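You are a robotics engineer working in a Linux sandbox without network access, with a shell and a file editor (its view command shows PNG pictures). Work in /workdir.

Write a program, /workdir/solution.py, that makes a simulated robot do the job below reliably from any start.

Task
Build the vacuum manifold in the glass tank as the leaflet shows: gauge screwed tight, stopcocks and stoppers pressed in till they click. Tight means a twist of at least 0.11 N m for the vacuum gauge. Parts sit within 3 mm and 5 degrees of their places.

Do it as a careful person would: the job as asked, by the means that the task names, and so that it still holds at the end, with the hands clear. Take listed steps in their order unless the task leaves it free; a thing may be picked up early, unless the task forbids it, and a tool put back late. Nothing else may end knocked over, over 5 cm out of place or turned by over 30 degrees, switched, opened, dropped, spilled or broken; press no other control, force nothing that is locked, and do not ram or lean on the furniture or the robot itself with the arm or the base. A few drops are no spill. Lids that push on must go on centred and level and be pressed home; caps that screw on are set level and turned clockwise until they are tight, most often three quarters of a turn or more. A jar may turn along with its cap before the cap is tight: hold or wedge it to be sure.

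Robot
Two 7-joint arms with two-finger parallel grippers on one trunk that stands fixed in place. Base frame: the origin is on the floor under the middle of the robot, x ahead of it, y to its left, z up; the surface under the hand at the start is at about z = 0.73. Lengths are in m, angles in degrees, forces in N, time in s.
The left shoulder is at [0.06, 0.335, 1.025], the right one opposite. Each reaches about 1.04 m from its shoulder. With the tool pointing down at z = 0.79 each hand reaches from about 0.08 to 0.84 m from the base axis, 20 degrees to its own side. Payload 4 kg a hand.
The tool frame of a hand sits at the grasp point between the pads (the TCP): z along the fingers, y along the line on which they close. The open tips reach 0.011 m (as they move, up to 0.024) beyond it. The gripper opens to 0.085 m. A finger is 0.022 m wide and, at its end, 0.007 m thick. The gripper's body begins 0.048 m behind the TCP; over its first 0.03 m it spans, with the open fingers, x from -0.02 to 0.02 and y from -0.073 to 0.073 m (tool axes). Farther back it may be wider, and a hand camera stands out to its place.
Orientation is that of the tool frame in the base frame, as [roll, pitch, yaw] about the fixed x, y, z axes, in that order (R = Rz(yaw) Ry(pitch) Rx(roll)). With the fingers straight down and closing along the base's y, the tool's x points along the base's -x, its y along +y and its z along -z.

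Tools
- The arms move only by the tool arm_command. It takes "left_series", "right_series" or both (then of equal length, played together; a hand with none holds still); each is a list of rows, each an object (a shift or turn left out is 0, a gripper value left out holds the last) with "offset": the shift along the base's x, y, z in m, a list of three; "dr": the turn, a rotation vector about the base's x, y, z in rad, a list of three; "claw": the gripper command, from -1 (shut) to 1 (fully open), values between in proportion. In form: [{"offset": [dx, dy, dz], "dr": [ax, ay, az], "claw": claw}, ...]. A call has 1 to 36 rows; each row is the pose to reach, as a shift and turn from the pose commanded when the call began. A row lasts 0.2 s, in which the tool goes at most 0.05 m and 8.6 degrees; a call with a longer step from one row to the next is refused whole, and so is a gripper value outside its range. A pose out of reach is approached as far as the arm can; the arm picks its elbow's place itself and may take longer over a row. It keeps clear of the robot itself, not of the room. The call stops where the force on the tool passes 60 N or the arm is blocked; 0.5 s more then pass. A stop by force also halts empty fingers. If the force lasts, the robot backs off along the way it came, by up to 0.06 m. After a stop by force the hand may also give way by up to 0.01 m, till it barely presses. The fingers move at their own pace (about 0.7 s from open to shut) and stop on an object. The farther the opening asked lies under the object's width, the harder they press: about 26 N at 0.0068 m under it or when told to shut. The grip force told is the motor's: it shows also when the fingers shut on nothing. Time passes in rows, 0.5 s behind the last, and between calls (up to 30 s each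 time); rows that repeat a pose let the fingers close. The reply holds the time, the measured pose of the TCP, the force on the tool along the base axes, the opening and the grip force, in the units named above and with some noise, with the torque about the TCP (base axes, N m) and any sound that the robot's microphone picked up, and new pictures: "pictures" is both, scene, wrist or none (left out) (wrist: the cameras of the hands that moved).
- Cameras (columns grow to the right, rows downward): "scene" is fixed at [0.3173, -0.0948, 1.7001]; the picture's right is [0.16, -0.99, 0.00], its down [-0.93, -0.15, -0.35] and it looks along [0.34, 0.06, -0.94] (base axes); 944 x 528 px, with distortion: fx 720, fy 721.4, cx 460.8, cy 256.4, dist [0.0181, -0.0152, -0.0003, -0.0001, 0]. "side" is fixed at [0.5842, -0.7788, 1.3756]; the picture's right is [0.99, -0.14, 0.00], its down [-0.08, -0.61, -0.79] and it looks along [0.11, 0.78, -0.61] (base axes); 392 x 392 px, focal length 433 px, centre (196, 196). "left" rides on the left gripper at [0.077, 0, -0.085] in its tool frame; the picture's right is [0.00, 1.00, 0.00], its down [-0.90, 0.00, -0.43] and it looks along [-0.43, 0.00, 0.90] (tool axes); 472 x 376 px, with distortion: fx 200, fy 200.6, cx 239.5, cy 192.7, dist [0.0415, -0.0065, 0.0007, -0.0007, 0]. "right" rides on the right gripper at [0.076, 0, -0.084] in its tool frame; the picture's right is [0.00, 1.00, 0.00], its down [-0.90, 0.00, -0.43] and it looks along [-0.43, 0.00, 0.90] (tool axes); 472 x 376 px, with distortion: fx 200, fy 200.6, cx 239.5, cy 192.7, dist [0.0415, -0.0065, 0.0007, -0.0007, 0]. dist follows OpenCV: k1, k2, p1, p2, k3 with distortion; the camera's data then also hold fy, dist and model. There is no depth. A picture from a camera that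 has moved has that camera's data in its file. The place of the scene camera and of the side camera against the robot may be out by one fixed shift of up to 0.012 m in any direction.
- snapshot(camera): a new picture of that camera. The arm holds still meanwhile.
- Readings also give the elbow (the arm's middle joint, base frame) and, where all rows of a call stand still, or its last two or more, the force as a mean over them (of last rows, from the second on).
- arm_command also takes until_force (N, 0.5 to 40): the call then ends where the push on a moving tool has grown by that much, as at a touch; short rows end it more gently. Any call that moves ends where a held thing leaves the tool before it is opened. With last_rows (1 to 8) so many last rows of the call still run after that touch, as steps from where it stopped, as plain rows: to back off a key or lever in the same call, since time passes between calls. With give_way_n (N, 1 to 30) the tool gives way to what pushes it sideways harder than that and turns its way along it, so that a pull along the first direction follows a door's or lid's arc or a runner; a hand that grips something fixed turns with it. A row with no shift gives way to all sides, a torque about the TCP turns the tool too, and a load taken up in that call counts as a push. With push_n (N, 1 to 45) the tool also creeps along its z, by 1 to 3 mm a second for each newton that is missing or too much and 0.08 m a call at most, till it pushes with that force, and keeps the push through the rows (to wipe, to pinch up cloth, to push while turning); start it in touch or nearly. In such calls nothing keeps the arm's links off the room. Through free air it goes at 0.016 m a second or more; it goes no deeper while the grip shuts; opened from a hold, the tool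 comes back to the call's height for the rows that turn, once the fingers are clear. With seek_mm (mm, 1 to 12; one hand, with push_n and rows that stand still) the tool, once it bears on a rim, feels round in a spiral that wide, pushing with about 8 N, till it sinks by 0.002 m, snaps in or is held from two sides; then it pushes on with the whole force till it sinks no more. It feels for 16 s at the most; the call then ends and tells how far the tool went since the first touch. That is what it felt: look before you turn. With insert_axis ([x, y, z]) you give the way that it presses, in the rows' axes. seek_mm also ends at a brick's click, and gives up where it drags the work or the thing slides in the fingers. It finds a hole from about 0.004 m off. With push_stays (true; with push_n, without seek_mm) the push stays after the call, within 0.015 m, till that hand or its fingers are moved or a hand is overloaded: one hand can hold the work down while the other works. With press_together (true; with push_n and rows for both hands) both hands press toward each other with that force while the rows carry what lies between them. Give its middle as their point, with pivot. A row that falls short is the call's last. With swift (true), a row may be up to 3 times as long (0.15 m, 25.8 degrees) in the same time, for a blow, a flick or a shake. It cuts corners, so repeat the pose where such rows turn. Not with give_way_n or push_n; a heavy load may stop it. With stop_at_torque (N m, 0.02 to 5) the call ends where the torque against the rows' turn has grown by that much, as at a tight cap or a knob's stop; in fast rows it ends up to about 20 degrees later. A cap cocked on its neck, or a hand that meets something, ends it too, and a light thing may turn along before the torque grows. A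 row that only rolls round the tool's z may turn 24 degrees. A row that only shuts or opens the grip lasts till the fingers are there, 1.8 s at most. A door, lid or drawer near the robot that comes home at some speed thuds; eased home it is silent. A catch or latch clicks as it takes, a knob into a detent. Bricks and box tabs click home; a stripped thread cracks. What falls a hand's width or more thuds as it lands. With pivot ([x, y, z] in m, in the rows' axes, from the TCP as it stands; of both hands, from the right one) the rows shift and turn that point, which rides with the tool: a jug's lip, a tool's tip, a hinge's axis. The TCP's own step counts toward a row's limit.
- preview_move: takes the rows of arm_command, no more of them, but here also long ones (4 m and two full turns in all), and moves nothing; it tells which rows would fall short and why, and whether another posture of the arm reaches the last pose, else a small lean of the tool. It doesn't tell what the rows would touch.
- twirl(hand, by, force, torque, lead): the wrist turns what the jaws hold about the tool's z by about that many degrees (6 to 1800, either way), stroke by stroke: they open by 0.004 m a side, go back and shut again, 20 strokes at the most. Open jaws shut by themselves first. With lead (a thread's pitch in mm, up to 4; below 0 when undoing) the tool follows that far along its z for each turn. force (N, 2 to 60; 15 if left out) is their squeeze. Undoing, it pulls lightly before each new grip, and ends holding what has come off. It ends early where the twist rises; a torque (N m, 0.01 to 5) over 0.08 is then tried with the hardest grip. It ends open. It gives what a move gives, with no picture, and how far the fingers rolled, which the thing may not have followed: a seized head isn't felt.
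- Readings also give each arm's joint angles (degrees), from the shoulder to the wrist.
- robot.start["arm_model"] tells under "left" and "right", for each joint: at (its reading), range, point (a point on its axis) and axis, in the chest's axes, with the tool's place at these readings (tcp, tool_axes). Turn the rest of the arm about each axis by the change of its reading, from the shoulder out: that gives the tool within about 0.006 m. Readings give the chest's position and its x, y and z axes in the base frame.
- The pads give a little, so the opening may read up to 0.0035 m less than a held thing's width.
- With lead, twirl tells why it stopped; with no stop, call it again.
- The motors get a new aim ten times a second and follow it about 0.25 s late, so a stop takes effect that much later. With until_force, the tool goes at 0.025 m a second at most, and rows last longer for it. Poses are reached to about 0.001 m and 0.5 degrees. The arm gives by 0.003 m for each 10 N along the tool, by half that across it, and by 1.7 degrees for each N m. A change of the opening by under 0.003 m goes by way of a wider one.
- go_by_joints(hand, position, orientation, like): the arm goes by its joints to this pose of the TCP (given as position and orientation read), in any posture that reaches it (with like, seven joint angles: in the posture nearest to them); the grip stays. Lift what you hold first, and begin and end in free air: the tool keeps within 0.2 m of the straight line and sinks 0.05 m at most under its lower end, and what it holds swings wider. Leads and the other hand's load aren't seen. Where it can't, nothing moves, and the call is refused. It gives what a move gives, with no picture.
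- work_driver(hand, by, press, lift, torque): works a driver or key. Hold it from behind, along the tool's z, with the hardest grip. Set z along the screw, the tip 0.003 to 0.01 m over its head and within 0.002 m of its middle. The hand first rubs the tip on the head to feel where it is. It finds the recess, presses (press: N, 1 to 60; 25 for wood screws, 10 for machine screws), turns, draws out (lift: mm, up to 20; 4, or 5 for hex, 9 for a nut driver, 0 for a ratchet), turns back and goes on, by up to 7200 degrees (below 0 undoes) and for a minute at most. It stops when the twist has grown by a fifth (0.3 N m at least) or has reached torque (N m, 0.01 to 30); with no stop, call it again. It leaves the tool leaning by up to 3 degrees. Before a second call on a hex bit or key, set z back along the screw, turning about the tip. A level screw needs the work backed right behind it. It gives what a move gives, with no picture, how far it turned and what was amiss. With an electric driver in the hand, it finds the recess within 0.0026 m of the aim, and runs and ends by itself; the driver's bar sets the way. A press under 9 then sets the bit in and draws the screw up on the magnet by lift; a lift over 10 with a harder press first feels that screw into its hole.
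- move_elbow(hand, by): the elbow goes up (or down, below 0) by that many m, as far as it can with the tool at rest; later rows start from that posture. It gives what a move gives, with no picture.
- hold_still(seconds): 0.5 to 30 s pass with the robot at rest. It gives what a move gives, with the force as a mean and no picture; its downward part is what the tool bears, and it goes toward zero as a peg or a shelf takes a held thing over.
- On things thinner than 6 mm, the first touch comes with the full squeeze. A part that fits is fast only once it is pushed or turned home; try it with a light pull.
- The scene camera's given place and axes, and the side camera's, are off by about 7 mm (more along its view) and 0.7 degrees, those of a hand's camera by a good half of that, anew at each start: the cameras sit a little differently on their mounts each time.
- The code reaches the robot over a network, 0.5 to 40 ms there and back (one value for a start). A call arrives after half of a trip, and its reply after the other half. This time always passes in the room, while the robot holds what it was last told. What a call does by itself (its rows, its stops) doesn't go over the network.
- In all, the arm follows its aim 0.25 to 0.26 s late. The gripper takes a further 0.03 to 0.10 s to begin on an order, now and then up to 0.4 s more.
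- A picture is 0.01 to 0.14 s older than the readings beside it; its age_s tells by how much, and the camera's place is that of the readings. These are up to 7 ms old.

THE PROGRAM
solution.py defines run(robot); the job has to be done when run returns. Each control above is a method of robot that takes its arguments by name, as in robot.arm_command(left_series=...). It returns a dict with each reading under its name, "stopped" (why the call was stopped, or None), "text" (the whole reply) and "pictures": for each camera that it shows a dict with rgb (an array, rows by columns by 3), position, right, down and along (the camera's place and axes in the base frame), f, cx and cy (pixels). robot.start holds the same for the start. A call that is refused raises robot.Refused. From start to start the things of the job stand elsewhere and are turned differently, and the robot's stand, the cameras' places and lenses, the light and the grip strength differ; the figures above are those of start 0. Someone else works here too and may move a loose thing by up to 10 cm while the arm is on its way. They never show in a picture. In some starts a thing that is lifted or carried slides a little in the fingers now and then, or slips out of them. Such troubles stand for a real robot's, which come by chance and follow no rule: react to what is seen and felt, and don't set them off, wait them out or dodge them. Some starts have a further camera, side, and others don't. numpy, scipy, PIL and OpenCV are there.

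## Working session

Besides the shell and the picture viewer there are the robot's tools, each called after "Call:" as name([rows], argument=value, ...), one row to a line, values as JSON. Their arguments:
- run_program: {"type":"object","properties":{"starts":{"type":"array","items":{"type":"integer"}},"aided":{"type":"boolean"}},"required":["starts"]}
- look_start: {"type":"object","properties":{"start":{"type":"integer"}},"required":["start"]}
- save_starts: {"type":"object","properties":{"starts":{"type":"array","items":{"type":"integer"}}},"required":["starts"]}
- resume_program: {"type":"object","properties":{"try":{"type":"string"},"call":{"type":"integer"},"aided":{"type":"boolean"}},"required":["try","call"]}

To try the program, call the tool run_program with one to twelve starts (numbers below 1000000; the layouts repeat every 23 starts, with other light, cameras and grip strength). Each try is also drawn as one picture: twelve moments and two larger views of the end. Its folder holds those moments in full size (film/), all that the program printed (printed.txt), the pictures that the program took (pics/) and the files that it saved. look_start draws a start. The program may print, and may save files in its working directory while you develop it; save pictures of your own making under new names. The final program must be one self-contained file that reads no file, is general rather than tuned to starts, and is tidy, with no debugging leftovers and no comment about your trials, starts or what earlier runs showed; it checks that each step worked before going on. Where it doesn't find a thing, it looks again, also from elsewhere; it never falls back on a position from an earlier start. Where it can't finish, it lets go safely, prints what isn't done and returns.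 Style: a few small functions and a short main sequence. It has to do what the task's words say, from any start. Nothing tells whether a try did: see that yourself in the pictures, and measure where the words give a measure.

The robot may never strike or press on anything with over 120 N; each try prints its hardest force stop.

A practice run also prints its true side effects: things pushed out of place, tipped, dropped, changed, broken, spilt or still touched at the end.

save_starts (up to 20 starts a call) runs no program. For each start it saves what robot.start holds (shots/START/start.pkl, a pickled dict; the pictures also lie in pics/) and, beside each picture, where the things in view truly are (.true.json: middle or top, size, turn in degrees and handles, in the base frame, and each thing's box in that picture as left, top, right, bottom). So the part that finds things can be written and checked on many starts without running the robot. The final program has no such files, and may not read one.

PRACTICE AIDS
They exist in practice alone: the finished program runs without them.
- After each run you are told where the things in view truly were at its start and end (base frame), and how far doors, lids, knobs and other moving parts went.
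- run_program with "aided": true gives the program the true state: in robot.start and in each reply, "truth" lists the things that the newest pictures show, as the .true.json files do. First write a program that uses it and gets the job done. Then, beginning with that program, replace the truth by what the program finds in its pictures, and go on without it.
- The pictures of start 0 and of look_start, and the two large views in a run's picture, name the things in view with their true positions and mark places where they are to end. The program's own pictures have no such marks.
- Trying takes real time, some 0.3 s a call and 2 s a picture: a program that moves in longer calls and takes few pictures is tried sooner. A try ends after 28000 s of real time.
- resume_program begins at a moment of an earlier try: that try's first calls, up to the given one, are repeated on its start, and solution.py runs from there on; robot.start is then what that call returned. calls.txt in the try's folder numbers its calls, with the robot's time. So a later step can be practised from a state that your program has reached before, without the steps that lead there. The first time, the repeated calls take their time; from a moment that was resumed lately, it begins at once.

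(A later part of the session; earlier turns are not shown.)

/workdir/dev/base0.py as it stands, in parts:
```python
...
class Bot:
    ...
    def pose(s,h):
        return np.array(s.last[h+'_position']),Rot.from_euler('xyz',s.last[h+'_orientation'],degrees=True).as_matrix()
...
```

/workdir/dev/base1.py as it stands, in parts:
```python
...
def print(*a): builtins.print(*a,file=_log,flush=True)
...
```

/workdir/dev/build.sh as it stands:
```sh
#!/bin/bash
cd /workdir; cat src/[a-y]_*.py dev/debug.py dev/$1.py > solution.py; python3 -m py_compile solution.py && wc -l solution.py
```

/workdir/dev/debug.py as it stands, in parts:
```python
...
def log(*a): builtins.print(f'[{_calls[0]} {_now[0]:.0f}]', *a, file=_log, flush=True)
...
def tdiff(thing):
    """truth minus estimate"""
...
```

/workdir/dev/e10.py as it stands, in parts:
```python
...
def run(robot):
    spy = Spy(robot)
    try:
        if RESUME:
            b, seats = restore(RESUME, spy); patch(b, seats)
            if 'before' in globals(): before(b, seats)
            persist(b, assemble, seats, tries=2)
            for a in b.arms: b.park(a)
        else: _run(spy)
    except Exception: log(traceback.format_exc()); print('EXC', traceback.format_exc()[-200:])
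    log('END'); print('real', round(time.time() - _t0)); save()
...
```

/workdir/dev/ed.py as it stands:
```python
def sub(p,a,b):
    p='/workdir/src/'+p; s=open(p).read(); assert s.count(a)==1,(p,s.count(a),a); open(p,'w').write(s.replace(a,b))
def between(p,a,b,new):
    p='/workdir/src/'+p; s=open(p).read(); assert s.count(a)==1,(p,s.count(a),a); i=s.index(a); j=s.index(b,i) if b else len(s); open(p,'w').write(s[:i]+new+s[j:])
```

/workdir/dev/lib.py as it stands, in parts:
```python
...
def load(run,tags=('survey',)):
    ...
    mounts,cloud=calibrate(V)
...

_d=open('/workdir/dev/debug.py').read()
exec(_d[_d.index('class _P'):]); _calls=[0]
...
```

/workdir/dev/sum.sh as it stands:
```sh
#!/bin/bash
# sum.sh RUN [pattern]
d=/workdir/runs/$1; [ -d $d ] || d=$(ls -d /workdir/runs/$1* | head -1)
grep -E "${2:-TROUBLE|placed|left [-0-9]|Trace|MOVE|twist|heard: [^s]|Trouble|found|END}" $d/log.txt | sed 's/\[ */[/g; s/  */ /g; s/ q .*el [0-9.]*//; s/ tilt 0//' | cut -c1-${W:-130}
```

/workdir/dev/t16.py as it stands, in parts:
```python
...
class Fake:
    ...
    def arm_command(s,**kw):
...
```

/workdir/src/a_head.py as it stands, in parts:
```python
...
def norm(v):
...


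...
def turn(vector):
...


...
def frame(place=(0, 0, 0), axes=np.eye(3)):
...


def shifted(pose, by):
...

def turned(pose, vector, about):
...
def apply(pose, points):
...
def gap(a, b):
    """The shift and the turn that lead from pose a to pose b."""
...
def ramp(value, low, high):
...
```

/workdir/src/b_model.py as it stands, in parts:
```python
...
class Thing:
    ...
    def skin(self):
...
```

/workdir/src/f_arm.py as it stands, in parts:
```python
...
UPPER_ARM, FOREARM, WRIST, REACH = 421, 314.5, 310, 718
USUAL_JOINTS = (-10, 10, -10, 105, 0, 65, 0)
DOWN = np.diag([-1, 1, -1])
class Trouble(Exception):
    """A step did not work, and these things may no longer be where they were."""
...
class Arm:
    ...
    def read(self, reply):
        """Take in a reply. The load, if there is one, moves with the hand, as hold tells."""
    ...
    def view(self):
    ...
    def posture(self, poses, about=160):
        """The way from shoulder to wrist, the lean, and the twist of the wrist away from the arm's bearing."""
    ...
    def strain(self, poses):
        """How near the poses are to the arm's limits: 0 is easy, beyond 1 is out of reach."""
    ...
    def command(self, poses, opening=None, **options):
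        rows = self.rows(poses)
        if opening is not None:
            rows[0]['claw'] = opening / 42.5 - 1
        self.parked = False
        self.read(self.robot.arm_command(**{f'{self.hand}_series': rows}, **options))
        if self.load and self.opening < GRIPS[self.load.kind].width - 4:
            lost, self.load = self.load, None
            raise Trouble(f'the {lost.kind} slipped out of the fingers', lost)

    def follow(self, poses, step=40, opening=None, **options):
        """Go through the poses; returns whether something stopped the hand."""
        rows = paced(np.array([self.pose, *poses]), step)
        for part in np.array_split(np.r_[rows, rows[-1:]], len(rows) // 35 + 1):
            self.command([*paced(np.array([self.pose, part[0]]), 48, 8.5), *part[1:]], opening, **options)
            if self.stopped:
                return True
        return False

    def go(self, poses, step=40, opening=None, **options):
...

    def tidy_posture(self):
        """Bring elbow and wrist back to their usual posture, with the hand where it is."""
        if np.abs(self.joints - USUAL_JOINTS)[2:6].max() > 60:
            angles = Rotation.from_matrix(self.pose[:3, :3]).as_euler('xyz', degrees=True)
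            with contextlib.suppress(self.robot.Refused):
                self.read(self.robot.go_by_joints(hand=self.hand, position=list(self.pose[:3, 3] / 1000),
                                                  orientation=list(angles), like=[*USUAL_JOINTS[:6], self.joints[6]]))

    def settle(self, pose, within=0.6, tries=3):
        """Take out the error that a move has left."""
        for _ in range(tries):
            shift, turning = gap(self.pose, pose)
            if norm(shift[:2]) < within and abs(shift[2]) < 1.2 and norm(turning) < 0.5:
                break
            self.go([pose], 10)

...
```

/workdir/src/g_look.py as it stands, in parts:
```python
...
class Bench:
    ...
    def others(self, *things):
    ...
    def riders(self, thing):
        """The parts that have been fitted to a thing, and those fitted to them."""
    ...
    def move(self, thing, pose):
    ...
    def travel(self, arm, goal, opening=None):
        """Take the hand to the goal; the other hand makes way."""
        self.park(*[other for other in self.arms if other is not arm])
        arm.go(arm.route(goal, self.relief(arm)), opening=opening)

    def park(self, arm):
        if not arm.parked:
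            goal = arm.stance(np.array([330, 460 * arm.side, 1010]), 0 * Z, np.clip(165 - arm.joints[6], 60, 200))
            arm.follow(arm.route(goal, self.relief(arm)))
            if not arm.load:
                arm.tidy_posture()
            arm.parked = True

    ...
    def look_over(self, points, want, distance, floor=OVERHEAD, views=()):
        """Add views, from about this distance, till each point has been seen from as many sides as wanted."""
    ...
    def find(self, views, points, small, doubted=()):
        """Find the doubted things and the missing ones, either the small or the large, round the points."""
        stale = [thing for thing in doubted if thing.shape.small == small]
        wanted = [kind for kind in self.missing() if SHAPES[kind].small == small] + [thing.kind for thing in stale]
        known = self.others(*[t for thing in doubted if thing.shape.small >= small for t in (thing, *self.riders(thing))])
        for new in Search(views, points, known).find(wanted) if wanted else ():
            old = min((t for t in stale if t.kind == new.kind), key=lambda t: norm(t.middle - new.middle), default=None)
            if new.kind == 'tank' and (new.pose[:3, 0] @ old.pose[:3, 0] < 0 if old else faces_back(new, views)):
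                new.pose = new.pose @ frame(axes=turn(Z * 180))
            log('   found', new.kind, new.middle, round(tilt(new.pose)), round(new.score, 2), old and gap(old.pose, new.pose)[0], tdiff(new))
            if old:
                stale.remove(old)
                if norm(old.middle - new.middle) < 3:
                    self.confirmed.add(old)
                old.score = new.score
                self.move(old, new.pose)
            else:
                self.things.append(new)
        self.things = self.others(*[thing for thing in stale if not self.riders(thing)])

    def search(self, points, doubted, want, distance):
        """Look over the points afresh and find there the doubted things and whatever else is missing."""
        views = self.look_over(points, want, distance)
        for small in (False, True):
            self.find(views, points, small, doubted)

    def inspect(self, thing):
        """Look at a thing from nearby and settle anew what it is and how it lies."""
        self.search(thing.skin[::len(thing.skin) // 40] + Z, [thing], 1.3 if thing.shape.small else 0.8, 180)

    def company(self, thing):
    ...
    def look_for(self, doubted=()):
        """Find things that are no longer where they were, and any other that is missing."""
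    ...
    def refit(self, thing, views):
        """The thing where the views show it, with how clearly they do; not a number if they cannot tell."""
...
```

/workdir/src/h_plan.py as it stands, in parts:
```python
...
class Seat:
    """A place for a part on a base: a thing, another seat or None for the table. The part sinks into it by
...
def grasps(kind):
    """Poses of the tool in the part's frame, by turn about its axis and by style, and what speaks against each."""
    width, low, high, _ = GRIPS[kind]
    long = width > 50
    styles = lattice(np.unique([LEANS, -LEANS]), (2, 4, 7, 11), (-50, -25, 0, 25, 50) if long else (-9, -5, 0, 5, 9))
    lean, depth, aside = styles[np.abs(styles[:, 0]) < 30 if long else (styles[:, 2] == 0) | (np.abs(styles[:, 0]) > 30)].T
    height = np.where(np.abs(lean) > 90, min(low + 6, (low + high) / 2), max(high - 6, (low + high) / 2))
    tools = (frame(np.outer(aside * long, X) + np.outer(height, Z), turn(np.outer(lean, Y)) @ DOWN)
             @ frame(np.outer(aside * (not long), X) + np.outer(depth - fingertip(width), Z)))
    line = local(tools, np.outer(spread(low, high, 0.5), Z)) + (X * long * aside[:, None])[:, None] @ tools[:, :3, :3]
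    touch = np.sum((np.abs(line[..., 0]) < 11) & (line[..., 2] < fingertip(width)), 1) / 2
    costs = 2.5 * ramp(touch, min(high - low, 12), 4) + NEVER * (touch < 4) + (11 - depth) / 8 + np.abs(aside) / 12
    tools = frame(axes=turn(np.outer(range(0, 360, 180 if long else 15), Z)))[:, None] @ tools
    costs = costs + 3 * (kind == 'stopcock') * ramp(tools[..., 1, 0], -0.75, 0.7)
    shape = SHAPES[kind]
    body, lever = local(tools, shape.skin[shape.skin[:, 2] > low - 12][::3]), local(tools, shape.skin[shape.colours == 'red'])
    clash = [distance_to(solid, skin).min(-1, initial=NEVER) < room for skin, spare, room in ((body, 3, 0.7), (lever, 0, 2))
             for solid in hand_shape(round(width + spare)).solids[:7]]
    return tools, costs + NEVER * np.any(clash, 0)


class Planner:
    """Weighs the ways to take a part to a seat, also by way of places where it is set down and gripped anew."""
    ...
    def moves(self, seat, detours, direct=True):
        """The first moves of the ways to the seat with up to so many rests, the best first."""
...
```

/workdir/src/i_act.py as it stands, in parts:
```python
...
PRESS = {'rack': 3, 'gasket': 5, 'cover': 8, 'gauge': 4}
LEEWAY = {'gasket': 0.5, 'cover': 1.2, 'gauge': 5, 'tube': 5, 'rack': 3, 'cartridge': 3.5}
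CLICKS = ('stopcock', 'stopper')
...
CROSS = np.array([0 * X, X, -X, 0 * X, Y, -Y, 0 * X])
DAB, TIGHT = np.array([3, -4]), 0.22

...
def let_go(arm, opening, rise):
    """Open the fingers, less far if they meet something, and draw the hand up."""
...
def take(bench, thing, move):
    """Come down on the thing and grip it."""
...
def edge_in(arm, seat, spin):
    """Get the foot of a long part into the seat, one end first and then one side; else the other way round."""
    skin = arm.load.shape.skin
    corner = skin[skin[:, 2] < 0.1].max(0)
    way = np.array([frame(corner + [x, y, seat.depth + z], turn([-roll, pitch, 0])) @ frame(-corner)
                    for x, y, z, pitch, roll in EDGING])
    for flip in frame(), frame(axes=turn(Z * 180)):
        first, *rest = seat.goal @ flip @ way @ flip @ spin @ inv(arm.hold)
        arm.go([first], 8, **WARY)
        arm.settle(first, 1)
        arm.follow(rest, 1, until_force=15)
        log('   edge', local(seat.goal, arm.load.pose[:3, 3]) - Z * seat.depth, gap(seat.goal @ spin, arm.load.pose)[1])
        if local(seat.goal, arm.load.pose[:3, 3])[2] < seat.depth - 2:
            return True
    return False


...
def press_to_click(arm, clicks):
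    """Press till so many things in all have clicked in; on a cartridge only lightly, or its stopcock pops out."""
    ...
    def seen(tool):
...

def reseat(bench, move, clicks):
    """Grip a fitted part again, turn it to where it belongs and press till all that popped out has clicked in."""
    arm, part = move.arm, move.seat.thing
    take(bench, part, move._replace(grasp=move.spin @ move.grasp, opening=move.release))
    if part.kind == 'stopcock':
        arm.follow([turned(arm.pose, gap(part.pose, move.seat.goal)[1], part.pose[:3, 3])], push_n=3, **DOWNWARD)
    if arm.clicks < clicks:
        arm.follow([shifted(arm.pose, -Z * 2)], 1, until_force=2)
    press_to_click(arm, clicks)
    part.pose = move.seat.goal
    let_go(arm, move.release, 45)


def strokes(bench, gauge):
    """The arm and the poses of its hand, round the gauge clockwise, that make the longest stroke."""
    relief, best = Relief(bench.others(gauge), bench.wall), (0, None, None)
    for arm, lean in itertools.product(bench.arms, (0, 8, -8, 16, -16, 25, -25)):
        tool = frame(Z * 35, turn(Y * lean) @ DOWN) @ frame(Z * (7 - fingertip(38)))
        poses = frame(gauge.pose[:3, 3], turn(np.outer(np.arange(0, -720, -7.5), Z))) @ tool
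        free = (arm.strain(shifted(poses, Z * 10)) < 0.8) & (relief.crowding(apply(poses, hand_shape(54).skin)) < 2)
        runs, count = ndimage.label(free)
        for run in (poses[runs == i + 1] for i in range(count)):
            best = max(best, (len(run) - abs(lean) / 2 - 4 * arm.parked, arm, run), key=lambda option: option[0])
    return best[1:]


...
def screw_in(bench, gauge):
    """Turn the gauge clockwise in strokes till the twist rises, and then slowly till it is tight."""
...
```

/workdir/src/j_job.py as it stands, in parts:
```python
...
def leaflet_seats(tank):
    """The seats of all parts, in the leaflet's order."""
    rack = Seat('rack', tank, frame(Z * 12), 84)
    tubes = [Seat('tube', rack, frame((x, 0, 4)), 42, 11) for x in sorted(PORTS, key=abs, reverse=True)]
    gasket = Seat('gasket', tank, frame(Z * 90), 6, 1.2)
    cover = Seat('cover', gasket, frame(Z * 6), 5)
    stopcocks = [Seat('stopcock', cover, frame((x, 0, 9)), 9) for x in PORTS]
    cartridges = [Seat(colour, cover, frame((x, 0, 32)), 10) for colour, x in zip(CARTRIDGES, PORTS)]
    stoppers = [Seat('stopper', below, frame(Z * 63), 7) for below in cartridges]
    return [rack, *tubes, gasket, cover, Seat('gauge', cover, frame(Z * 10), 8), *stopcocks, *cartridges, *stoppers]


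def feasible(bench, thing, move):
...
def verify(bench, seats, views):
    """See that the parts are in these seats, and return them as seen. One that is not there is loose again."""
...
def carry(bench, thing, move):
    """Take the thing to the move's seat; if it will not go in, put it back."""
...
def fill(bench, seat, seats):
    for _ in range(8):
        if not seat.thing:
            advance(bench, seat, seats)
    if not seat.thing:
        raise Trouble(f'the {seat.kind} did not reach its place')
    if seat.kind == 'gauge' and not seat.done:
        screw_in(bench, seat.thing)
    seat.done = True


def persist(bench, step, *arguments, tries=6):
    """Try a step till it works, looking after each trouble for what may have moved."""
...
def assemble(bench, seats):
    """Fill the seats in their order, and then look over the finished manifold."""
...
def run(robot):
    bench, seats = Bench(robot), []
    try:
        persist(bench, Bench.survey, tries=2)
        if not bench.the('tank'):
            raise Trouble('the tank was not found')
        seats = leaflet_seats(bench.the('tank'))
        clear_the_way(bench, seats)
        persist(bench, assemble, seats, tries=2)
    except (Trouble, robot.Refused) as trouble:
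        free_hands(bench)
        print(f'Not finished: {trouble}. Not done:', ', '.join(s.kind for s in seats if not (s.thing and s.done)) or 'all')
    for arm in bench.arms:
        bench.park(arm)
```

Call:
run_program(starts=[5], aided=true)

```text
start 5: the program ran to its end; ended at 156 s after 36 calls; force stops 0; side effects: none; picture: runs/037_start5/film.png
truly, at the start (base frame, m): manifold tank middle [0.705, 0.027, 0.778], turned -90.0 degrees; collecting rack middle [0.563, 0.248, 0.77], turned 75.0 degrees; tank gasket middle [0.554, 0.025, 0.735], turned -94.0 degrees; manifold cover middle [0.584, -0.183, 0.739], turned -90.0 degrees; collecting tube middle [0.723, 0.284, 0.771], turned -91.0 degrees; orange cartridge middle [0.644, 0.293, 0.765], turned 46.0 degrees; collecting tube middle [0.723, 0.248, 0.771], turned -91.0 degrees; green cartridge middle [0.809, 0.113, 0.765], turned 28.0 degrees; collecting tube middle [0.722, 0.212, 0.771], turned -91.0 degrees; purple cartridge middle [0.8, -0.062, 0.765], turned -9.0 degrees; collecting tube middle [0.722, 0.176, 0.771], turned -91.0 degrees; yellow cartridge middle [0.796, 0.362, 0.738], turned -5.0 degrees; vacuum gauge middle [0.605, -0.016, 0.75], turned 41.0 degrees; stopcock middle [0.69, -0.177, 0.753], turned -179.0 degrees; cartridge stopper middle [0.797, 0.047, 0.739], turned 137.0 degrees; stopcock middle [0.867, -0.245, 0.746], turned 57.0 degrees
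truly, at the end (base frame, m): manifold tank middle [0.705, 0.027, 0.778], turned -90.0 degrees; collecting rack middle [0.563, 0.248, 0.77], turned 75.0 degrees; tank gasket middle [0.554, 0.025, 0.735], turned -94.0 degrees; manifold cover middle [0.584, -0.183, 0.739], turned -90.0 degrees; collecting tube middle [0.723, 0.284, 0.771], turned -91.0 degrees; orange cartridge middle [0.644, 0.293, 0.765], turned 46.0 degrees; collecting tube middle [0.723, 0.248, 0.771], turned -91.0 degrees; green cartridge middle [0.809, 0.113, 0.765], turned 28.0 degrees; collecting tube middle [0.722, 0.212, 0.771], turned -91.0 degrees; purple cartridge middle [0.8, -0.062, 0.765], turned -9.0 degrees; collecting tube middle [0.722, 0.176, 0.771], turned -91.0 degrees; yellow cartridge middle [0.796, 0.362, 0.738], turned -5.0 degrees; vacuum gauge middle [0.605, -0.016, 0.75], turned 41.0 degrees; stopcock middle [0.69, -0.177, 0.753], turned -179.0 degrees; cartridge stopper middle [0.797, 0.047, 0.739], turned 137.0 degrees; stopcock middle [0.867, -0.245, 0.746], turned 57.0 degrees
park l [-19  16  19  94  -5  70  26] [ 401.  561. 1011.] 5.0
 weird l [ 10  24  65  95 -23  75  45] [ 401.  561. 1010.] 7.7
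  reset l [-20  16  18  94  -5  70  26] [ 401.  561. 1010.] 10.5
 weird l [101 -24 120  95  21  73   0] [ 401.  560. 1010.] 16.6
  reset l [-45  17 -14  93   4  70  15] [ 401.  560. 1010.] 23.9
 weird l [-78  33 -72  92  32  78 -11] [ 401.  560. 1010.] 27.1
  reset l [-48  17 -19  93   6  70  14] [ 401.  560. 1010.] 30.2
 weird l [ 10  25  65  94 -23  76  45] [ 401.  561. 1010.] 34.6
  elbow l [-24  16  13  94  -4  70  24] [ 401.  561. 1010.] 37.1
park l [-19  16  10  95  -3  68  23] [ 429.  519. 1000.] 38.3
 weird l [ 19  27  69  96 -26  74  48] [ 429.  518. 1000.] 41.6
  reset l [-12  17  19  95  -5  68  26] [ 428.  518. 1000.] 44.6
 weird l [107 -26 117  97  24  71  -1] [ 428.  518. 1000.] 50.6
  reset l [-35  17 -11  95   4  67  17] [ 428.  518. 1000.] 57.7
 weird l [-72  34 -73  94  34  76 -12] [428. 518. 999.] 61.1
  reset l [-46  18 -25  95   8  67  12] [428. 518. 999.] 63.9
 weird l [ 19  26  68  97 -26  73  48] [428. 518. 999.] 68.8
  elbow l [  0  18  35  96 -11  68  32] [428. 518. 999.] 70.7
park r [ -36   71 -120   93   66  117  175] [ 471. -319. 1009.] 73.2
 weird r [ 52  46  98  96 -45  92 -68] [ 471. -319. 1009.] 86.7
  reset r [  14   16   17   94   -5   70 -111] [ 470. -319. 1009.] 91.0
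 weird r [ 48  27  71  95 -26  76 -88] [ 470. -319. 1010.] 94.1
  reset r [  -1   16   -2   94    0   69 -117] [ 470. -319. 1010.] 98.1
 weird r [-133  -34 -100   92  -34   82  -80] [ 470. -319. 1010.] 104.6
  reset r [   4   16    4   93   -2   70 -115] [ 471. -319. 1010.] 111.4
 weird r [ 52  46  98  95 -45  93 -68] [ 470. -318. 1010.] 116.2
  elbow r [  21   17   28   94   -9   71 -108] [ 470. -319. 1010.] 119.3
park r [-16  17  15  95  -4  68  25] [ 430. -519.  999.] 122.9
 weird r [ 18  28  69  96 -27  75  49] [ 430. -519.  998.] 126.0
  reset r [-12  17  19  95  -6  68  27] [ 430. -520.  998.] 129.0
 weird r [108 -26 119  96  24  72  -1] [ 430. -520.  998.] 135.0
  reset r [-36  18 -12  94   4  68  16] [ 430. -520.  998.] 142.2
 weird r [-71  35 -72  92  34  78 -13] [ 430. -520.  998.] 145.6
  reset r [-46  20 -25  93   9  69  11] [ 430. -520.  998.] 148.4
 weird r [ 18  29  69  95 -27  76  49] [ 429. -520.  998.] 153.3
  elbow r [-21  17   7  94  -2  68  23] [ 429. -521.  998.] 156.2
```

```bash
cd /workdir; python3 - <<'E'
import json,glob,numpy as np
for n in range(23):
    f=glob.glob(f'shots/{n}/pics/*scene*.true.json') or glob.glob(f'shots/{n}/*scene*.true.json')
    if not f: print(n,'none'); continue
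    d=json.load(open(f[0])); T=d if isinstance(d,list) else d.get('things') or list(d.values())[0]
    P=np.array([t.get('centre') or t.get('middle') or t.get('top') for t in T])*1000
    tank=[p for t,p in zip(T,P) if 'tank' in t['name'] and 'gasket' not in t['name']]
    print(n,len(P),'x',int(P[:,0].min()),int(P[:,0].max()),'y',int(P[:,1].min()),int(P[:,1].max()),'tank',np.int_(tank[0][:2]) if tank else None, 'd old',[int(np.linalg.norm(P[:,:2]-[330,s*460],axis=1).min()) for s in(1,-1)],'d new',[int(np.linalg.norm(P[:,:2]-[400,s*550],axis=1).min()) for s in(1,-1)], [int(np.linalg.norm(P[:,:2]-[300,s*660],axis=1).min()) for s in(1,-1)])
E
```

```text
0 16 x 466 799 y -398 278 tank [643 -24] d old [311, 279] d new [364, 329] [502, 471]
1 16 x 488 871 y -145 409 tank [686 151] d old [166, 393] d new [168, 444] [316, 583]
2 16 x 489 859 y -313 318 tank [654  44] d old [276, 310] d new [310, 312] [458, 461]
3 16 x 403 855 y -194 390 tank [662  69] d old [186, 383] d new [231, 433] [370, 573]
4 16 x 472 927 y -220 353 tank [703  84] d old [208, 301] d new [252, 348] [391, 488]
5 16 x 554 867 y -245 362 tank [705  27] d old [315, 375] d new [343, 410] [488, 555]
6 16 x 473 766 y -285 333 tank [655  27] d old [253, 240] d new [263, 292] [411, 429]
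7 16 x 439 695 y -210 319 tank [695  36] d old [299, 326] d new [301, 374] [450, 514]
8 16 x 453 877 y -268 358 tank [646  44] d old [237, 261] d new [255, 301] [402, 443]
9 16 x 448 866 y -195 324 tank [662  28] d old [260, 326] d new [295, 374] [443, 514]
10 16 x 452 817 y -145 367 tank [621  89] d old [226, 365] d new [244, 422] [391, 560]
11 16 x 438 762 y -210 322 tank [655  27] d old [265, 325] d new [310, 379] [450, 516]
12 16 x 454 841 y -256 306 tank [633  34] d old [220, 281] d new [277, 319] [411, 461]
13 16 x 437 826 y -272 323 tank [630   8] d old [277, 326] d new [320, 374] [461, 514]
14 16 x 460 803 y -318 239 tank [656 -22] d old [301, 263] d new [357, 283] [494, 430]
15 16 x 462 752 y -176 370 tank [661  74] d old [206, 347] d new [214, 395] [361, 535]
16 16 x 455 855 y -196 356 tank [661  62] d old [183, 352] d new [229, 409] [367, 545]
17 16 x 497 844 y -233 349 tank [657  40] d old [270, 303] d new [302, 346] [450, 488]
18 16 x 434 840 y -285 361 tank [667  11] d old [241, 276] d new [245, 326] [394, 464]
19 16 x 508 828 y -194 330 tank [655  27] d old [286, 324] d new [333, 374] [473, 513]
20 16 x 398 951 y -310 270 tank [656 -13] d old [268, 403] d new [336, 404] [466, 551]
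21 16 x 451 869 y -206 414 tank [652 118] d old [188, 367] d new [176, 439] [325, 567]
22 16 x 386 789 y -265 298 tank [653 -37] d old [269, 357] d new [290, 387] [437, 532]
```

```bash
cd /workdir; grep -c "out of reach" runs/03[345]*/log.txt | tr '\n' ' '; echo; grep -h "out of reach" runs/03[345]*/log.txt | grep -v preview | sed 's/\[ */[/g; s/  */ /g; s/ w .* hand out of reach, approached as far as the arm can//' | cut -c1-230 | head -30
```

```text
runs/033_start1/log.txt:0 runs/033_start12/log.txt:67 runs/033_start16/log.txt:0 runs/033_start3/log.txt:0 runs/033_start8/log.txt:0 runs/033_start9/log.txt:1 runs/034_start1/log.txt:0 runs/034_start10/log.txt:1 runs/034_start12/log.txt:0 runs/034_start16/log.txt:0 runs/034_start2/log.txt:0 runs/034_start8/log.txt:0 runs/035_start0/log.txt:0 runs/035_start14/log.txt:4 runs/035_start18/log.txt:2 runs/035_start4/log.txt:0 runs/035_start5/log.txt:21 runs/035_start7/log.txt:0 
[647 1022] l arm 5 until_force=7 p [638.8 73.3 990.1]: row 2 (row 2: joint 6 at its end (1 is at the shoulder); short by 0.001 m and 3.0 degrees)
[648 1023] l arm 5 until_force=7 p [639.2 73.2 989. ]: row 1 (row 1: joint 6 at its end (1 is at the shoulder); short by 0.005 m and 1.0 degrees)
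[649 1024] l arm 4 p [638.8 74.5 988.2]: row 1 (row 1: joint 6 at its end (1 is at the shoulder); short by 0.007 m and 2.0 degrees)
[650 1024] l arm 4 p [638.3 74. 987.4]: row 1 (row 1: joint 6 at its end (1 is at the shoulder); short by 0.007 m and 2.0 degrees)
[651 1025] l arm 4 p [638.3 73.8 986.2]: row 1 (row 1: joint 6 at its end (1 is at the shoulder); short by 0.007 m and 2.0 degrees)
[652 1027] l arm 30 until_force=2.5 p [638.5 74.3 980.9]: row 8 (row 8: joint 6 at its end (1 is at the shoulder); short by 0.004 m and 1.0 degrees)
[653 1028] l arm 4 p [637.8 74.5 980.2]: row 1 (row 1: joint 6 at its end (1 is at the shoulder); short by 0.005 m and 1.0 degrees)
[654 1028] l arm 3 p [638. 74.5 978.3]: row 1 (row 1: joint 6 at its end (1 is at the shoulder); short by 0.007 m and 2.0 degrees)
[655 1029] l arm 3 p [637.5 75.3 978.1]: row 1 (row 1: joint 6 at its end (1 is at the shoulder); short by 0.006 m and 2.0 degrees)
[656 1030] l arm 3 p [637.5 75.3 977. ]: row 1 (row 1: joint 6 at its end (1 is at the shoulder); short by 0.006 m and 2.0 degrees)
[657 1033] l arm 21 until_force=2.5 p [635.4 76.2 969. ]: row 11 (row 11: joint 6 at its end (1 is at the shoulder); short by 0.003 m and 1.0 degrees)
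[658 1033] l arm 3 p [635.4 76.5 968. ]: row 1 (row 1: joint 6 at its end (1 is at the shoulder); short by 0.005 m and 1.0 degrees)
[659 1034] l arm 2 p [635.5 76.7 968. ]: row 1 (row 1: joint 6 at its end (1 is at the shoulder); short by 0.008 m and 3.0 degrees)
[660 1035] l arm 2 p [635.5 76.7 968.1]: row 1 (row 1: joint 6 at its end (1 is at the shoulder); short by 0.008 m and 3.0 degrees)
[661 1036] l arm 2 p [635.6 76.7 968.1]: row 1 (row 1: joint 6 at its end (1 is at the shoulder); short by 0.008 m and 3.0 degrees)
[662 1037] l arm 14 until_force=2.5 p [635.7 76.2 965.5]: row 5 (row 5: joint 6 at its end (1 is at the shoulder); short by 0.003 m and 1.0 degrees)
[663 1038] l arm 2 p [635.7 76.2 965.5]: row 1 (row 1: joint 6 at its end (1 is at the shoulder); short by 0.005 m and 3.0 degrees)
[664 1038] l arm 2 p [635.7 76.2 965.4]: row 1 (row 1: joint 6 at its end (1 is at the shoulder); short by 0.006 m and 3.0 degrees)
[665 1039] l arm 2 p [635.7 76.3 965.4]: row 1 (row 1: joint 6 at its end (1 is at the shoulder); short by 0.006 m and 3.0 degrees)
[666 1040] l arm 2 p [635.7 76.3 965.4]: row 1 (row 1: joint 6 at its end (1 is at the shoulder); short by 0.006 m and 3.0 degrees)
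[667 1042] l arm 11 until_force=2.5 p [636. 76.6 962.6]: row 5 (row 5: joint 6 at its end (1 is at the shoulder); short by 0.004 m and 1.0 degrees)
[668 1042] l arm 2 p [635.4 76.1 962.4]: row 1 (row 1: joint 6 at its end (1 is at the shoulder); short by 0.007 m and 2.0 degrees)
[669 1043] l arm 2 p [635.4 76.1 962.6]: row 1 (row 1: joint 6 at its end (1 is at the shoulder); short by 0.007 m and 2.0 degrees)
[670 1044] l arm 2 p [635.4 76.1 962.5]: row 1 (row 1: joint 6 at its end (1 is at the shoulder); short by 0.007 m and 2.0 degrees)
[671 1044] l arm 2 p [635.4 76.1 962.5]: row 1 (row 1: joint 6 at its end (1 is at the shoulder); short by 0.007 m and 2.0 degrees)
[672 1046] l arm 10 until_force=2.5 p [635.2 76.1 961.6]: row 4 (row 4: joint 6 at its end (1 is at the shoulder); short by 0.003 m and 1.0 degrees)
[673 1046] l arm 2 p [635.2 76.1 961.5]: row 1 (row 1: joint 6 at its end (1 is at the shoulder); short by 0.007 m and 2.0 degrees)
[674 1047] l arm 2 p [635.2 76.1 961.5]: row 1 (row 1: joint 6 at its end (1 is at the shoulder); short by 0.008 m and 2.0 degrees)
[675 1048] l arm 2 p [635.2 76.1 961.5]: row 1 (row 1: joint 6 at its end (1 is at the shoulder); short by 0.007 m and 2.0 degrees)
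[676 1049] l arm 2 p [635.2 76.1 961.5]: row 1 (row 1: joint 6 at its end (1 is at the shoulder); short by 0.007 m and 2.0 degrees)
```

```bash
cd /workdir; grep -h -A14 "sounded" runs/035*/log.txt | grep -E "sounded|left [-0-9]" | tr '\n' ' ' | cut -c1-900; echo; grep -h "placed gauge" runs/03[345]*/log.txt | cut -c1-140; cat src/c_view.py | sed -n 1,202p | grep -n "^def \|    def "
```

```text
[282 546]    sounded -0.7 [287 554]    left 2.7 off [-0.  -0.1] 0 [300 516]    sounded 0.4 [306 524]    left 2.7 off [0.6 0.4] 0 [313 525]    sounded 0.3 [320 536]    left 2.3 off [-0.1  0.6] 0 [279 493]    sounded 0.0 [285 501]    left 2.5 off [-0.6  0.4] 0 [418 713]    sounded 0.4 [426 723]    left 2.4 off [ 0.7 -0.1] 0 [482 801]    sounded -0.7 [489 810]    left 2.7 off [-0.  -0.6] 0 

[273 462]    placed gauge 0.98 True [-1.1 -0.2  0. ] [0. 0. 0.] T[ 0.7 -0.3  3. ] tilt 0
[272 420]    placed gauge 0.88 True [-0.5 -0.9  0. ] [0. 0. 0.] T[0.2 0.9 3. ] tilt 0
[275 414]    placed gauge 1.0 True [-0.5 -0.4  0. ] [0. 0. 0.] T[-0.3 -0.2  3. ] tilt 0
[257 430]    placed gauge 1.0 True [-1.3 -0.6  0. ] [0. 0. 0.] T[1.  0.5 3. ] tilt 0
[240 395]    placed gauge 0.72 True [-0.1 -2.3  0. ] [0. 0. 0.] T[-1.6 -0.2  3. ] tilt 0
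[259 410]    placed gauge 0.94 True [-0.9  0.1  0. ] [0. 0. 0.] T[0.4 0.4 3. ] tilt 0
[270 442]    placed gauge 1.0 True [-0.1  0.1  0. ] [0. 0. 0.] T[0.8 0.3 3. ] tilt 0
[232 425]    placed gauge 0.86 True [-1.  -0.8  0. ] [0. 0. 0.] T[1.4 0.7 3. ] tilt 0
[290 556]    placed gauge 0.9 True [-0.  -0.4  0. ] [0. 0. 0.] T[0.3 0.9 3. ] tilt 0
[309 527]    placed gauge 0.9 True [-1.  -0.2  0. ] [0. 0. 0.] T[1.5 0.6 3. ] tilt 0
[323 538]    placed gauge 0.76 True [1.5 0.5 0. ] [0. 0. 0.] T[-2.4  0.5  3. ] tilt 0
[308 546]    placed gauge 0.34 True [ 0.6 -1.5  0. ] [0. 0. 0.] T[-1.4  1.7  3. ] tilt 0
[429 726]    placed gauge 0.9 True [0.2 0.3 0. ] [0. 0. 0.] T[ 0.5 -0.7  3. ] tilt 0
[492 813]    placed gauge 0.88 True [-0.1 -0.6  0. ] [0. 0. 0.] T[0.1 0.4 3. ] tilt 0
4:def camera_pose(picture):
13:    def __init__(self, hand, picture, tool, opening, socket, mount):
26:    def fingers(self, tool, opening):
38:    def remount(self, mount):
42:    def in_hand(self):
48:    def shows(self, points, things):
51:    def pixels(self, points, pose=None):
55:    def bearings(self, pixels):
58:    def rays(self, pixels):
61:    def sees(self, pixels):
65:    def worth(self, points, distance, pose=None):
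71:def sample(image, pixels):
76:def find_edges(view, thing, things, reach):
98:def slopes_of(rows, about):
103:def best_step(slopes, rows, reach, moved=0):
112:def fit(thing, views, things, slack, reaches=(4, 3, 2, 1.5), pads=None):
129:def best_fit(thing, starts, views, things, pads=None):
138:def nearest_views(views, point, things, count):
142:def refine(views, things):
162:def matches(views):
177:def calibrate(views):
181:    def rays(mounts):
188:    def misses(mounts):
```

```bash
cd /workdir; cat > /tmp/p.py <<'E'
import sys; sys.path.insert(0,'/workdir/dev')
from ed import *
# arm posture
sub('f_arm.py',"USUAL_JOINTS = (-10, 10, -10, 105, 0, 65, 0)","PARKING, PARKED_JOINTS = (390, 570, 1005), (-25, 16, 0, 95, 0, 68)")
between('f_arm.py',"    def tidy_posture(self):","    def settle(",'''    def awkward(self):
        """Whether the arm has wound itself into a posture near the ends of its joints."""
        return self.joints[1] < -5 or np.any(np.abs(self.joints[:6]) > (110, 110, 100, 140, 100, 112))

    def tidy_posture(self):
        """Bring the elbow and wrist of a parked arm back to their usual posture."""
        if np.abs(self.joints[1:6] - PARKED_JOINTS[1:]).max() > 50:
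            angles = Rotation.from_matrix(self.pose[:3, :3]).as_euler('xyz', degrees=True)
            with contextlib.suppress(self.robot.Refused):
                self.read(self.robot.go_by_joints(hand=self.hand, position=list(self.pose[:3, 3] / 1000),
                                                  orientation=list(angles), like=[*PARKED_JOINTS, self.joints[6]]))

''')
sub('f_arm.py',"""        self.read(self.robot.arm_command(**{f'{self.hand}_series': rows}, **options))
""","""        reply = self.robot.arm_command(**{f'{self.hand}_series': rows}, **options)
        self.read(reply)
        if 'out of reach' in reply['text'] and norm(np.array(gap(self.pose, poses[-1]))).max() > 4:
            self.stopped = 'out of reach'
""")
sub('f_arm.py',"len(rows) // 35 + 1","len(rows) // 33 + 1")
sub('g_look.py',"""        self.park(*[other for other in self.arms if other is not arm])
        arm.go(""","""        self.park(*[other for other in self.arms if other is not arm])
        if arm.awkward():
            self.park(arm)
        arm.go(""")
sub('g_look.py',"np.array([330, 460 * arm.side, 1010])","np.multiply(PARKING, (1, arm.side, 1))")
sub('g_look.py',"""            if not arm.load:
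                arm.tidy_posture()
""","""            arm.tidy_posture()
""")
between('g_look.py',"            if old:\n                stale.remove(old)","    def search(",'''            if old:
                stale.remove(old)
                self.update(old, new)
            else:
                self.things.append(new)
        self.things = self.others(*[thing for thing in stale if not (thing.seat or self.riders(thing))])

    def update(self, thing, seen):
        """Take in where a thing has been found. A fitted part counts as loose again if it is clearly elsewhere."""
        moved = norm(thing.middle - seen.middle)
        if moved < 3:
            self.confirmed.add(thing)
        if thing.seat and moved > 8 and seen.score > 0.6:
            thing.seat.thing, thing.seat = None, None
        if not thing.seat:
            thing.score = seen.score
            self.move(thing, seen.pose)

''')
# gauge at its loose height
sub('j_job.py',"Seat('gauge', cover, frame(Z * 10), 8)","Seat('gauge', cover, frame(Z * 13), 5)")
sub('i_act.py',"'gauge': 5, 'tube'","'gauge': 2.5, 'tube'")
sub('i_act.py',"frame(Z * 35, turn(Y * lean)","frame(Z * 32, turn(Y * lean)")
sub('j_job.py',"""        screw_in(bench, seat.thing)
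""","""        screw_in(bench, seat.thing)
        seat.offset = shifted(seat.offset, -Z * THREAD)
        seat.thing.pose = seat.goal
""")
sub('i_act.py',"DAB, TIGHT = np.array([3, -4]), 0.22","DAB, THREAD, TIGHT = np.array([3, -4]), 3, 0.22")
# edging order
sub('i_act.py',"""    for flip in frame(), frame(axes=turn(Z * 180)):
        first, *rest = seat.goal @ flip @ way @ flip @ spin @ inv(arm.hold)
""","""    ways = [seat.goal @ flip @ way @ flip @ spin @ inv(arm.hold) for flip in (frame(), frame(axes=turn(Z * 180)))]
    for first, *rest in sorted(ways, key=lambda poses: max(arm.strain(poses).max(), 0.7)):
""")
# stopcock turning
sub('h_plan.py',"""    costs = costs + 3 * (kind == 'stopcock') * ramp(tools[..., 1, 0], -0.75, 0.7)
""","""    if kind == 'stopcock':
        costs = costs + 3 * ramp(tools[..., 1, 0], -0.75, 0.7) + 1.5 * (np.arange(24) % 3 > 0)[:, None]
""")
between('i_act.py',"def reseat(","def strokes(",'''def reseat(bench, move, clicks):
    """Grip a fitted part again, turn it to where it belongs and press till all that popped out has clicked in."""
    arm, part = move.arm, move.seat.thing
    take(bench, part, move)
    if part.kind == 'stopcock':
        arm.command([turned(arm.pose, 1.1 * gap(part.pose, move.seat.goal)[1], part.pose[:3, 3])] * 3)
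    if sum(other.clicks for other in bench.arms) < clicks:
        arm.follow([shifted(arm.pose, -Z * 2)], 1, until_force=2)
    press_to_click(arm, clicks)
    part.pose = move.seat.goal
    let_go(arm, move.release, 45)


''')
E
grep -n "clicks" src/*.py | cut -c1-170
```

```text
src/f_arm.py:35:        self.camera, self.tone, self.load, self.hold, self.parked, self.clicks = None, None, None, None, False, 0
src/f_arm.py:47:        self.clicks += heard.count('snap') - heard.count('pop')
src/i_act.py:115:def press_to_click(arm, clicks):
src/i_act.py:118:        if arm.clicks < clicks:
src/i_act.py:124:    tool, clicks = seat.goal @ spin @ inv(arm.hold), arm.clicks + (seat.final and seat.kind in CLICKS)
src/i_act.py:142:        press_to_click(arm, clicks)
src/i_act.py:175:    log('   aim', thing.kind, seat.goal[:3, 3], arm.clicks)
src/i_act.py:176:    clicks, left = arm.clicks, lower(arm, seat, move.spin)
src/i_act.py:177:    log('   left', round(left, 1), 'off', (arm.pose - tool())[:2, 3], arm.clicks)
src/i_act.py:178:    if arm.clicks <= clicks and left > (LEEWAY.get(family(thing.kind), 2) if seat.depth else 8):
src/i_act.py:187:def reseat(bench, move, clicks):
src/i_act.py:193:    if arm.clicks < clicks:
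src/i_act.py:195:    press_to_click(arm, clicks)
src/j_job.py:59:def make_sure(bench, move, clicks):
src/j_job.py:64:        if not askew and move.arm.clicks >= clicks:
src/j_job.py:67:        reseat(bench, move, clicks)
src/j_job.py:75:    origin, clicks = Seat(thing.kind, None, thing.pose, sunk(thing, bench.things), final=False), arm.clicks
src/j_job.py:91:        make_sure(bench, move, clicks + (seat.kind in CLICKS))
```

```bash
cd /workdir; sed -i 's/if sum(other.clicks for other in bench.arms) < clicks:/if arm.clicks < clicks:/' /tmp/p.py; cat >> /tmp/p.py <<'E'
between('j_job.py',"def verify(","def carry(",'''def verify(bench, seats, views):
    """The parts in these seats as they are seen. One that does not show there is looked for elsewhere."""
    def amiss(seat):
        return not (seen[seat].score > 0.35 and norm(gap(seat.goal, seen[seat].pose)[0]) < 3)

    seen = {seat: bench.refit(seat.thing, views) for seat in seats}
    for seat in seats:
        if amiss(seat) or not seen[seat].exact:
            shape = seat.thing.shape
            points = shape.skin[shape.colours == 'red'][::2] * [1, 1.1, 1] if seat.kind == 'stopcock' else shape.edges[::6, 0] + Z
            views = bench.look_over(apply(seat.goal, points), 1.5, 170, views=views)
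            seen[seat] = bench.refit(seat.thing, views)
        log('   placed', seat.kind, round(seen[seat].score, 2), seen[seat].exact, *gap(seat.goal, seen[seat].pose), tdiff(seen[seat]))
        if amiss(seat) and seen[seat].score < 0.45:
            bench.look_for([seat.thing])
            if seat.thing:
                print(f'Not sure: a {seat.kind} does not show clearly in its place, nor anywhere else.')
    return list(seen.values())


def make_sure(bench, move, clicks):
    """See that the part just fitted sits right and that nothing has popped out; else press or turn it again."""
    arm, seat, part = move.arm, move.seat, move.seat.thing
    for allowed in (2.5, 2.5, 3.5, 4, 4.5):
        seen, = verify(bench, [seat], [arm.view()])
        askew = part.kind == 'stopcock' and seen.exact and norm(gap(seen.pose, seat.goal)[1]) > allowed
        if not seat.thing or not askew and arm.clicks >= clicks:
            return
        part.pose = seen.pose
        others = itertools.islice(Planner(bench, part).moves(seat, 0), 8 * (part.kind == 'stopcock'))
        same = move._replace(grasp=move.spin @ move.grasp, opening=move.release)
        reseat(bench, next((other for other in others if other.arm is arm and feasible(bench, part, other)), same), clicks)
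    print(f'Not done: a {part.kind} is not squarely clicked in.')


''')
between('j_job.py',"def assemble(","def run(",'''def assemble(bench, seats):
    """Fill the seats in their order, look over the finished manifold, and fit again what has come off."""
    tops = [seat for seat in seats if seat.kind == 'stopper']
    for _ in range(3):
        for seat in seats:
            if not (seat.thing and seat.done):
                persist(bench, fill, seat, seats)
        verify(bench, tops, bench.look_over(np.concatenate([seat.thing.skin[::9] + Z for seat in tops]), 1, 200))
        if all(seat.thing for seat in seats):
            return
    raise Trouble('a stopper did not stay in')


''')
E
python3 /tmp/p.py && bash dev/build.sh m2; git status 2>/dev/null | head -3; ls /workdir
```

```text
2031 solution.py
__pycache__
dev
pics
runs
shots
solution.py
src
start0
```

```bash
cd /workdir; cat > /tmp/p.py <<'E'
import sys; sys.path.insert(0,'/workdir/dev')
from ed import *
between('j_job.py',"def assemble(","def run(",'''def last_look(bench, seats):
    tops = [seat for seat in seats if seat.kind == 'stopper']
    verify(bench, tops, bench.look_over(np.concatenate([seat.thing.skin[::9] + Z for seat in tops]), 1, 200))


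def assemble(bench, seats):
    """Fill the seats in their order, look over the finished manifold, and fit again what has come off."""
    for _ in range(3):
        for seat in seats:
            if not (seat.thing and seat.done):
                persist(bench, fill, seat, seats)
        persist(bench, last_look, seats, tries=2)
        if all(seat.thing for seat in seats):
            return
    raise Trouble('a stopper did not stay in')


''')
sub('j_job.py',"persist(bench, assemble, seats, tries=2)","assemble(bench, seats)")
sub('j_job.py',"    tops = [seat for seat in seats if seat.kind == 'stopper']","    tops = [seat for seat in seats if seat.kind == 'stopper' and seat.thing]")
E
python3 /tmp/p.py; sed -i 's/persist(b, assemble, seats, tries=2)/assemble(b, seats)/' dev/debug.py; bash dev/build.sh m2; for s in 7 14 18; do echo == $s; bash dev/sum.sh 035_start$s 'TROUBLE|TAKEN|heard: [^s]|out of reach|END'; done
```

```text
2035 solution.py
== 7
[335 580] TROUBLE the right hand was stopped on its way
[390 651] TROUBLE the gauge did not go in
[400 665] TROUBLE the gauge did not go in
[410 678] TROUBLE the gauge did not go in
[420 694] TROUBLE the gauge did not go in
[842 1363] END
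== 14
[250 436] l arm 2 p [655.1 -21.7 860.1] w 60.2 F [0.1, 0.2, -0.3] Mz -0.01 left hand out of reach, approached as far as the arm ca
[251 436] l arm 2 p [655. -21.7 860. ] w 60.2 F [-0.2, 0.0, -0.1] Mz -0.01 left hand out of reach, approached as far as the arm ca
[252 437] l arm 2 p [653.9 -21.1 860.3] w 60.2 F [-0.4, -0.6, 1.0] Mz 0.0 left hand out of reach, approached as far as the arm can
[253 439] l arm 26 until_force=15 p [653.7 -21.3 857.4] w 60.2 F [-0.4, 0.1, -0.3] Mz 0.0 left hand out of reach, approached as fa
[469 810] r arm 2 push_n=3 p [655.1 -95. 884.8] w 14.7 F [0.0, -0.4, 2.6] Mz 0.01 heard: pop
[517 874] l arm 9 until_force=2.5 p [655.8 20.5 944.2] w 18.0 F [-0.8, -0.1, -0.8] Mz 0.02 heard: pop
[643 1054] TROUBLE the fingers met something on their way to the stopper
[660 1084] TROUBLE the fingers met something on their way to the stopper
[677 1114] TROUBLE the fingers met something on their way to the stopper
[699 1156] hold stopper 0.16 slid 0.65 3.5 TAKEN change [-2.4 0. -1.9] [0. -5.1 0. ] was T? is T?
[747 1219] END
== 18
[265 444] l arm 2 p [667.8 11.4 860.5] w 59.9 F [-0.3, 0.5, -0.6] Mz 0.02 left hand out of reach, approached as far as the arm can
[267 446] l arm 2 p [667.2 11.6 859.3] w 59.9 F [-0.1, -0.5, -1.1] Mz -0.02 left hand out of reach, approached as far as the arm c
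[479 787] r arm 2 push_n=3 p [667.3 -28.3 884.2] w 14.8 F [0.5, -1.6, 2.8] Mz 0.01 heard: pop
[512 828] r arm 4 push_n=3 p [667.6 -62.3 884.6] w 14.7 F [-1.2, -0.6, 3.1] Mz 0.03 heard: pop
[709 1118] END
```

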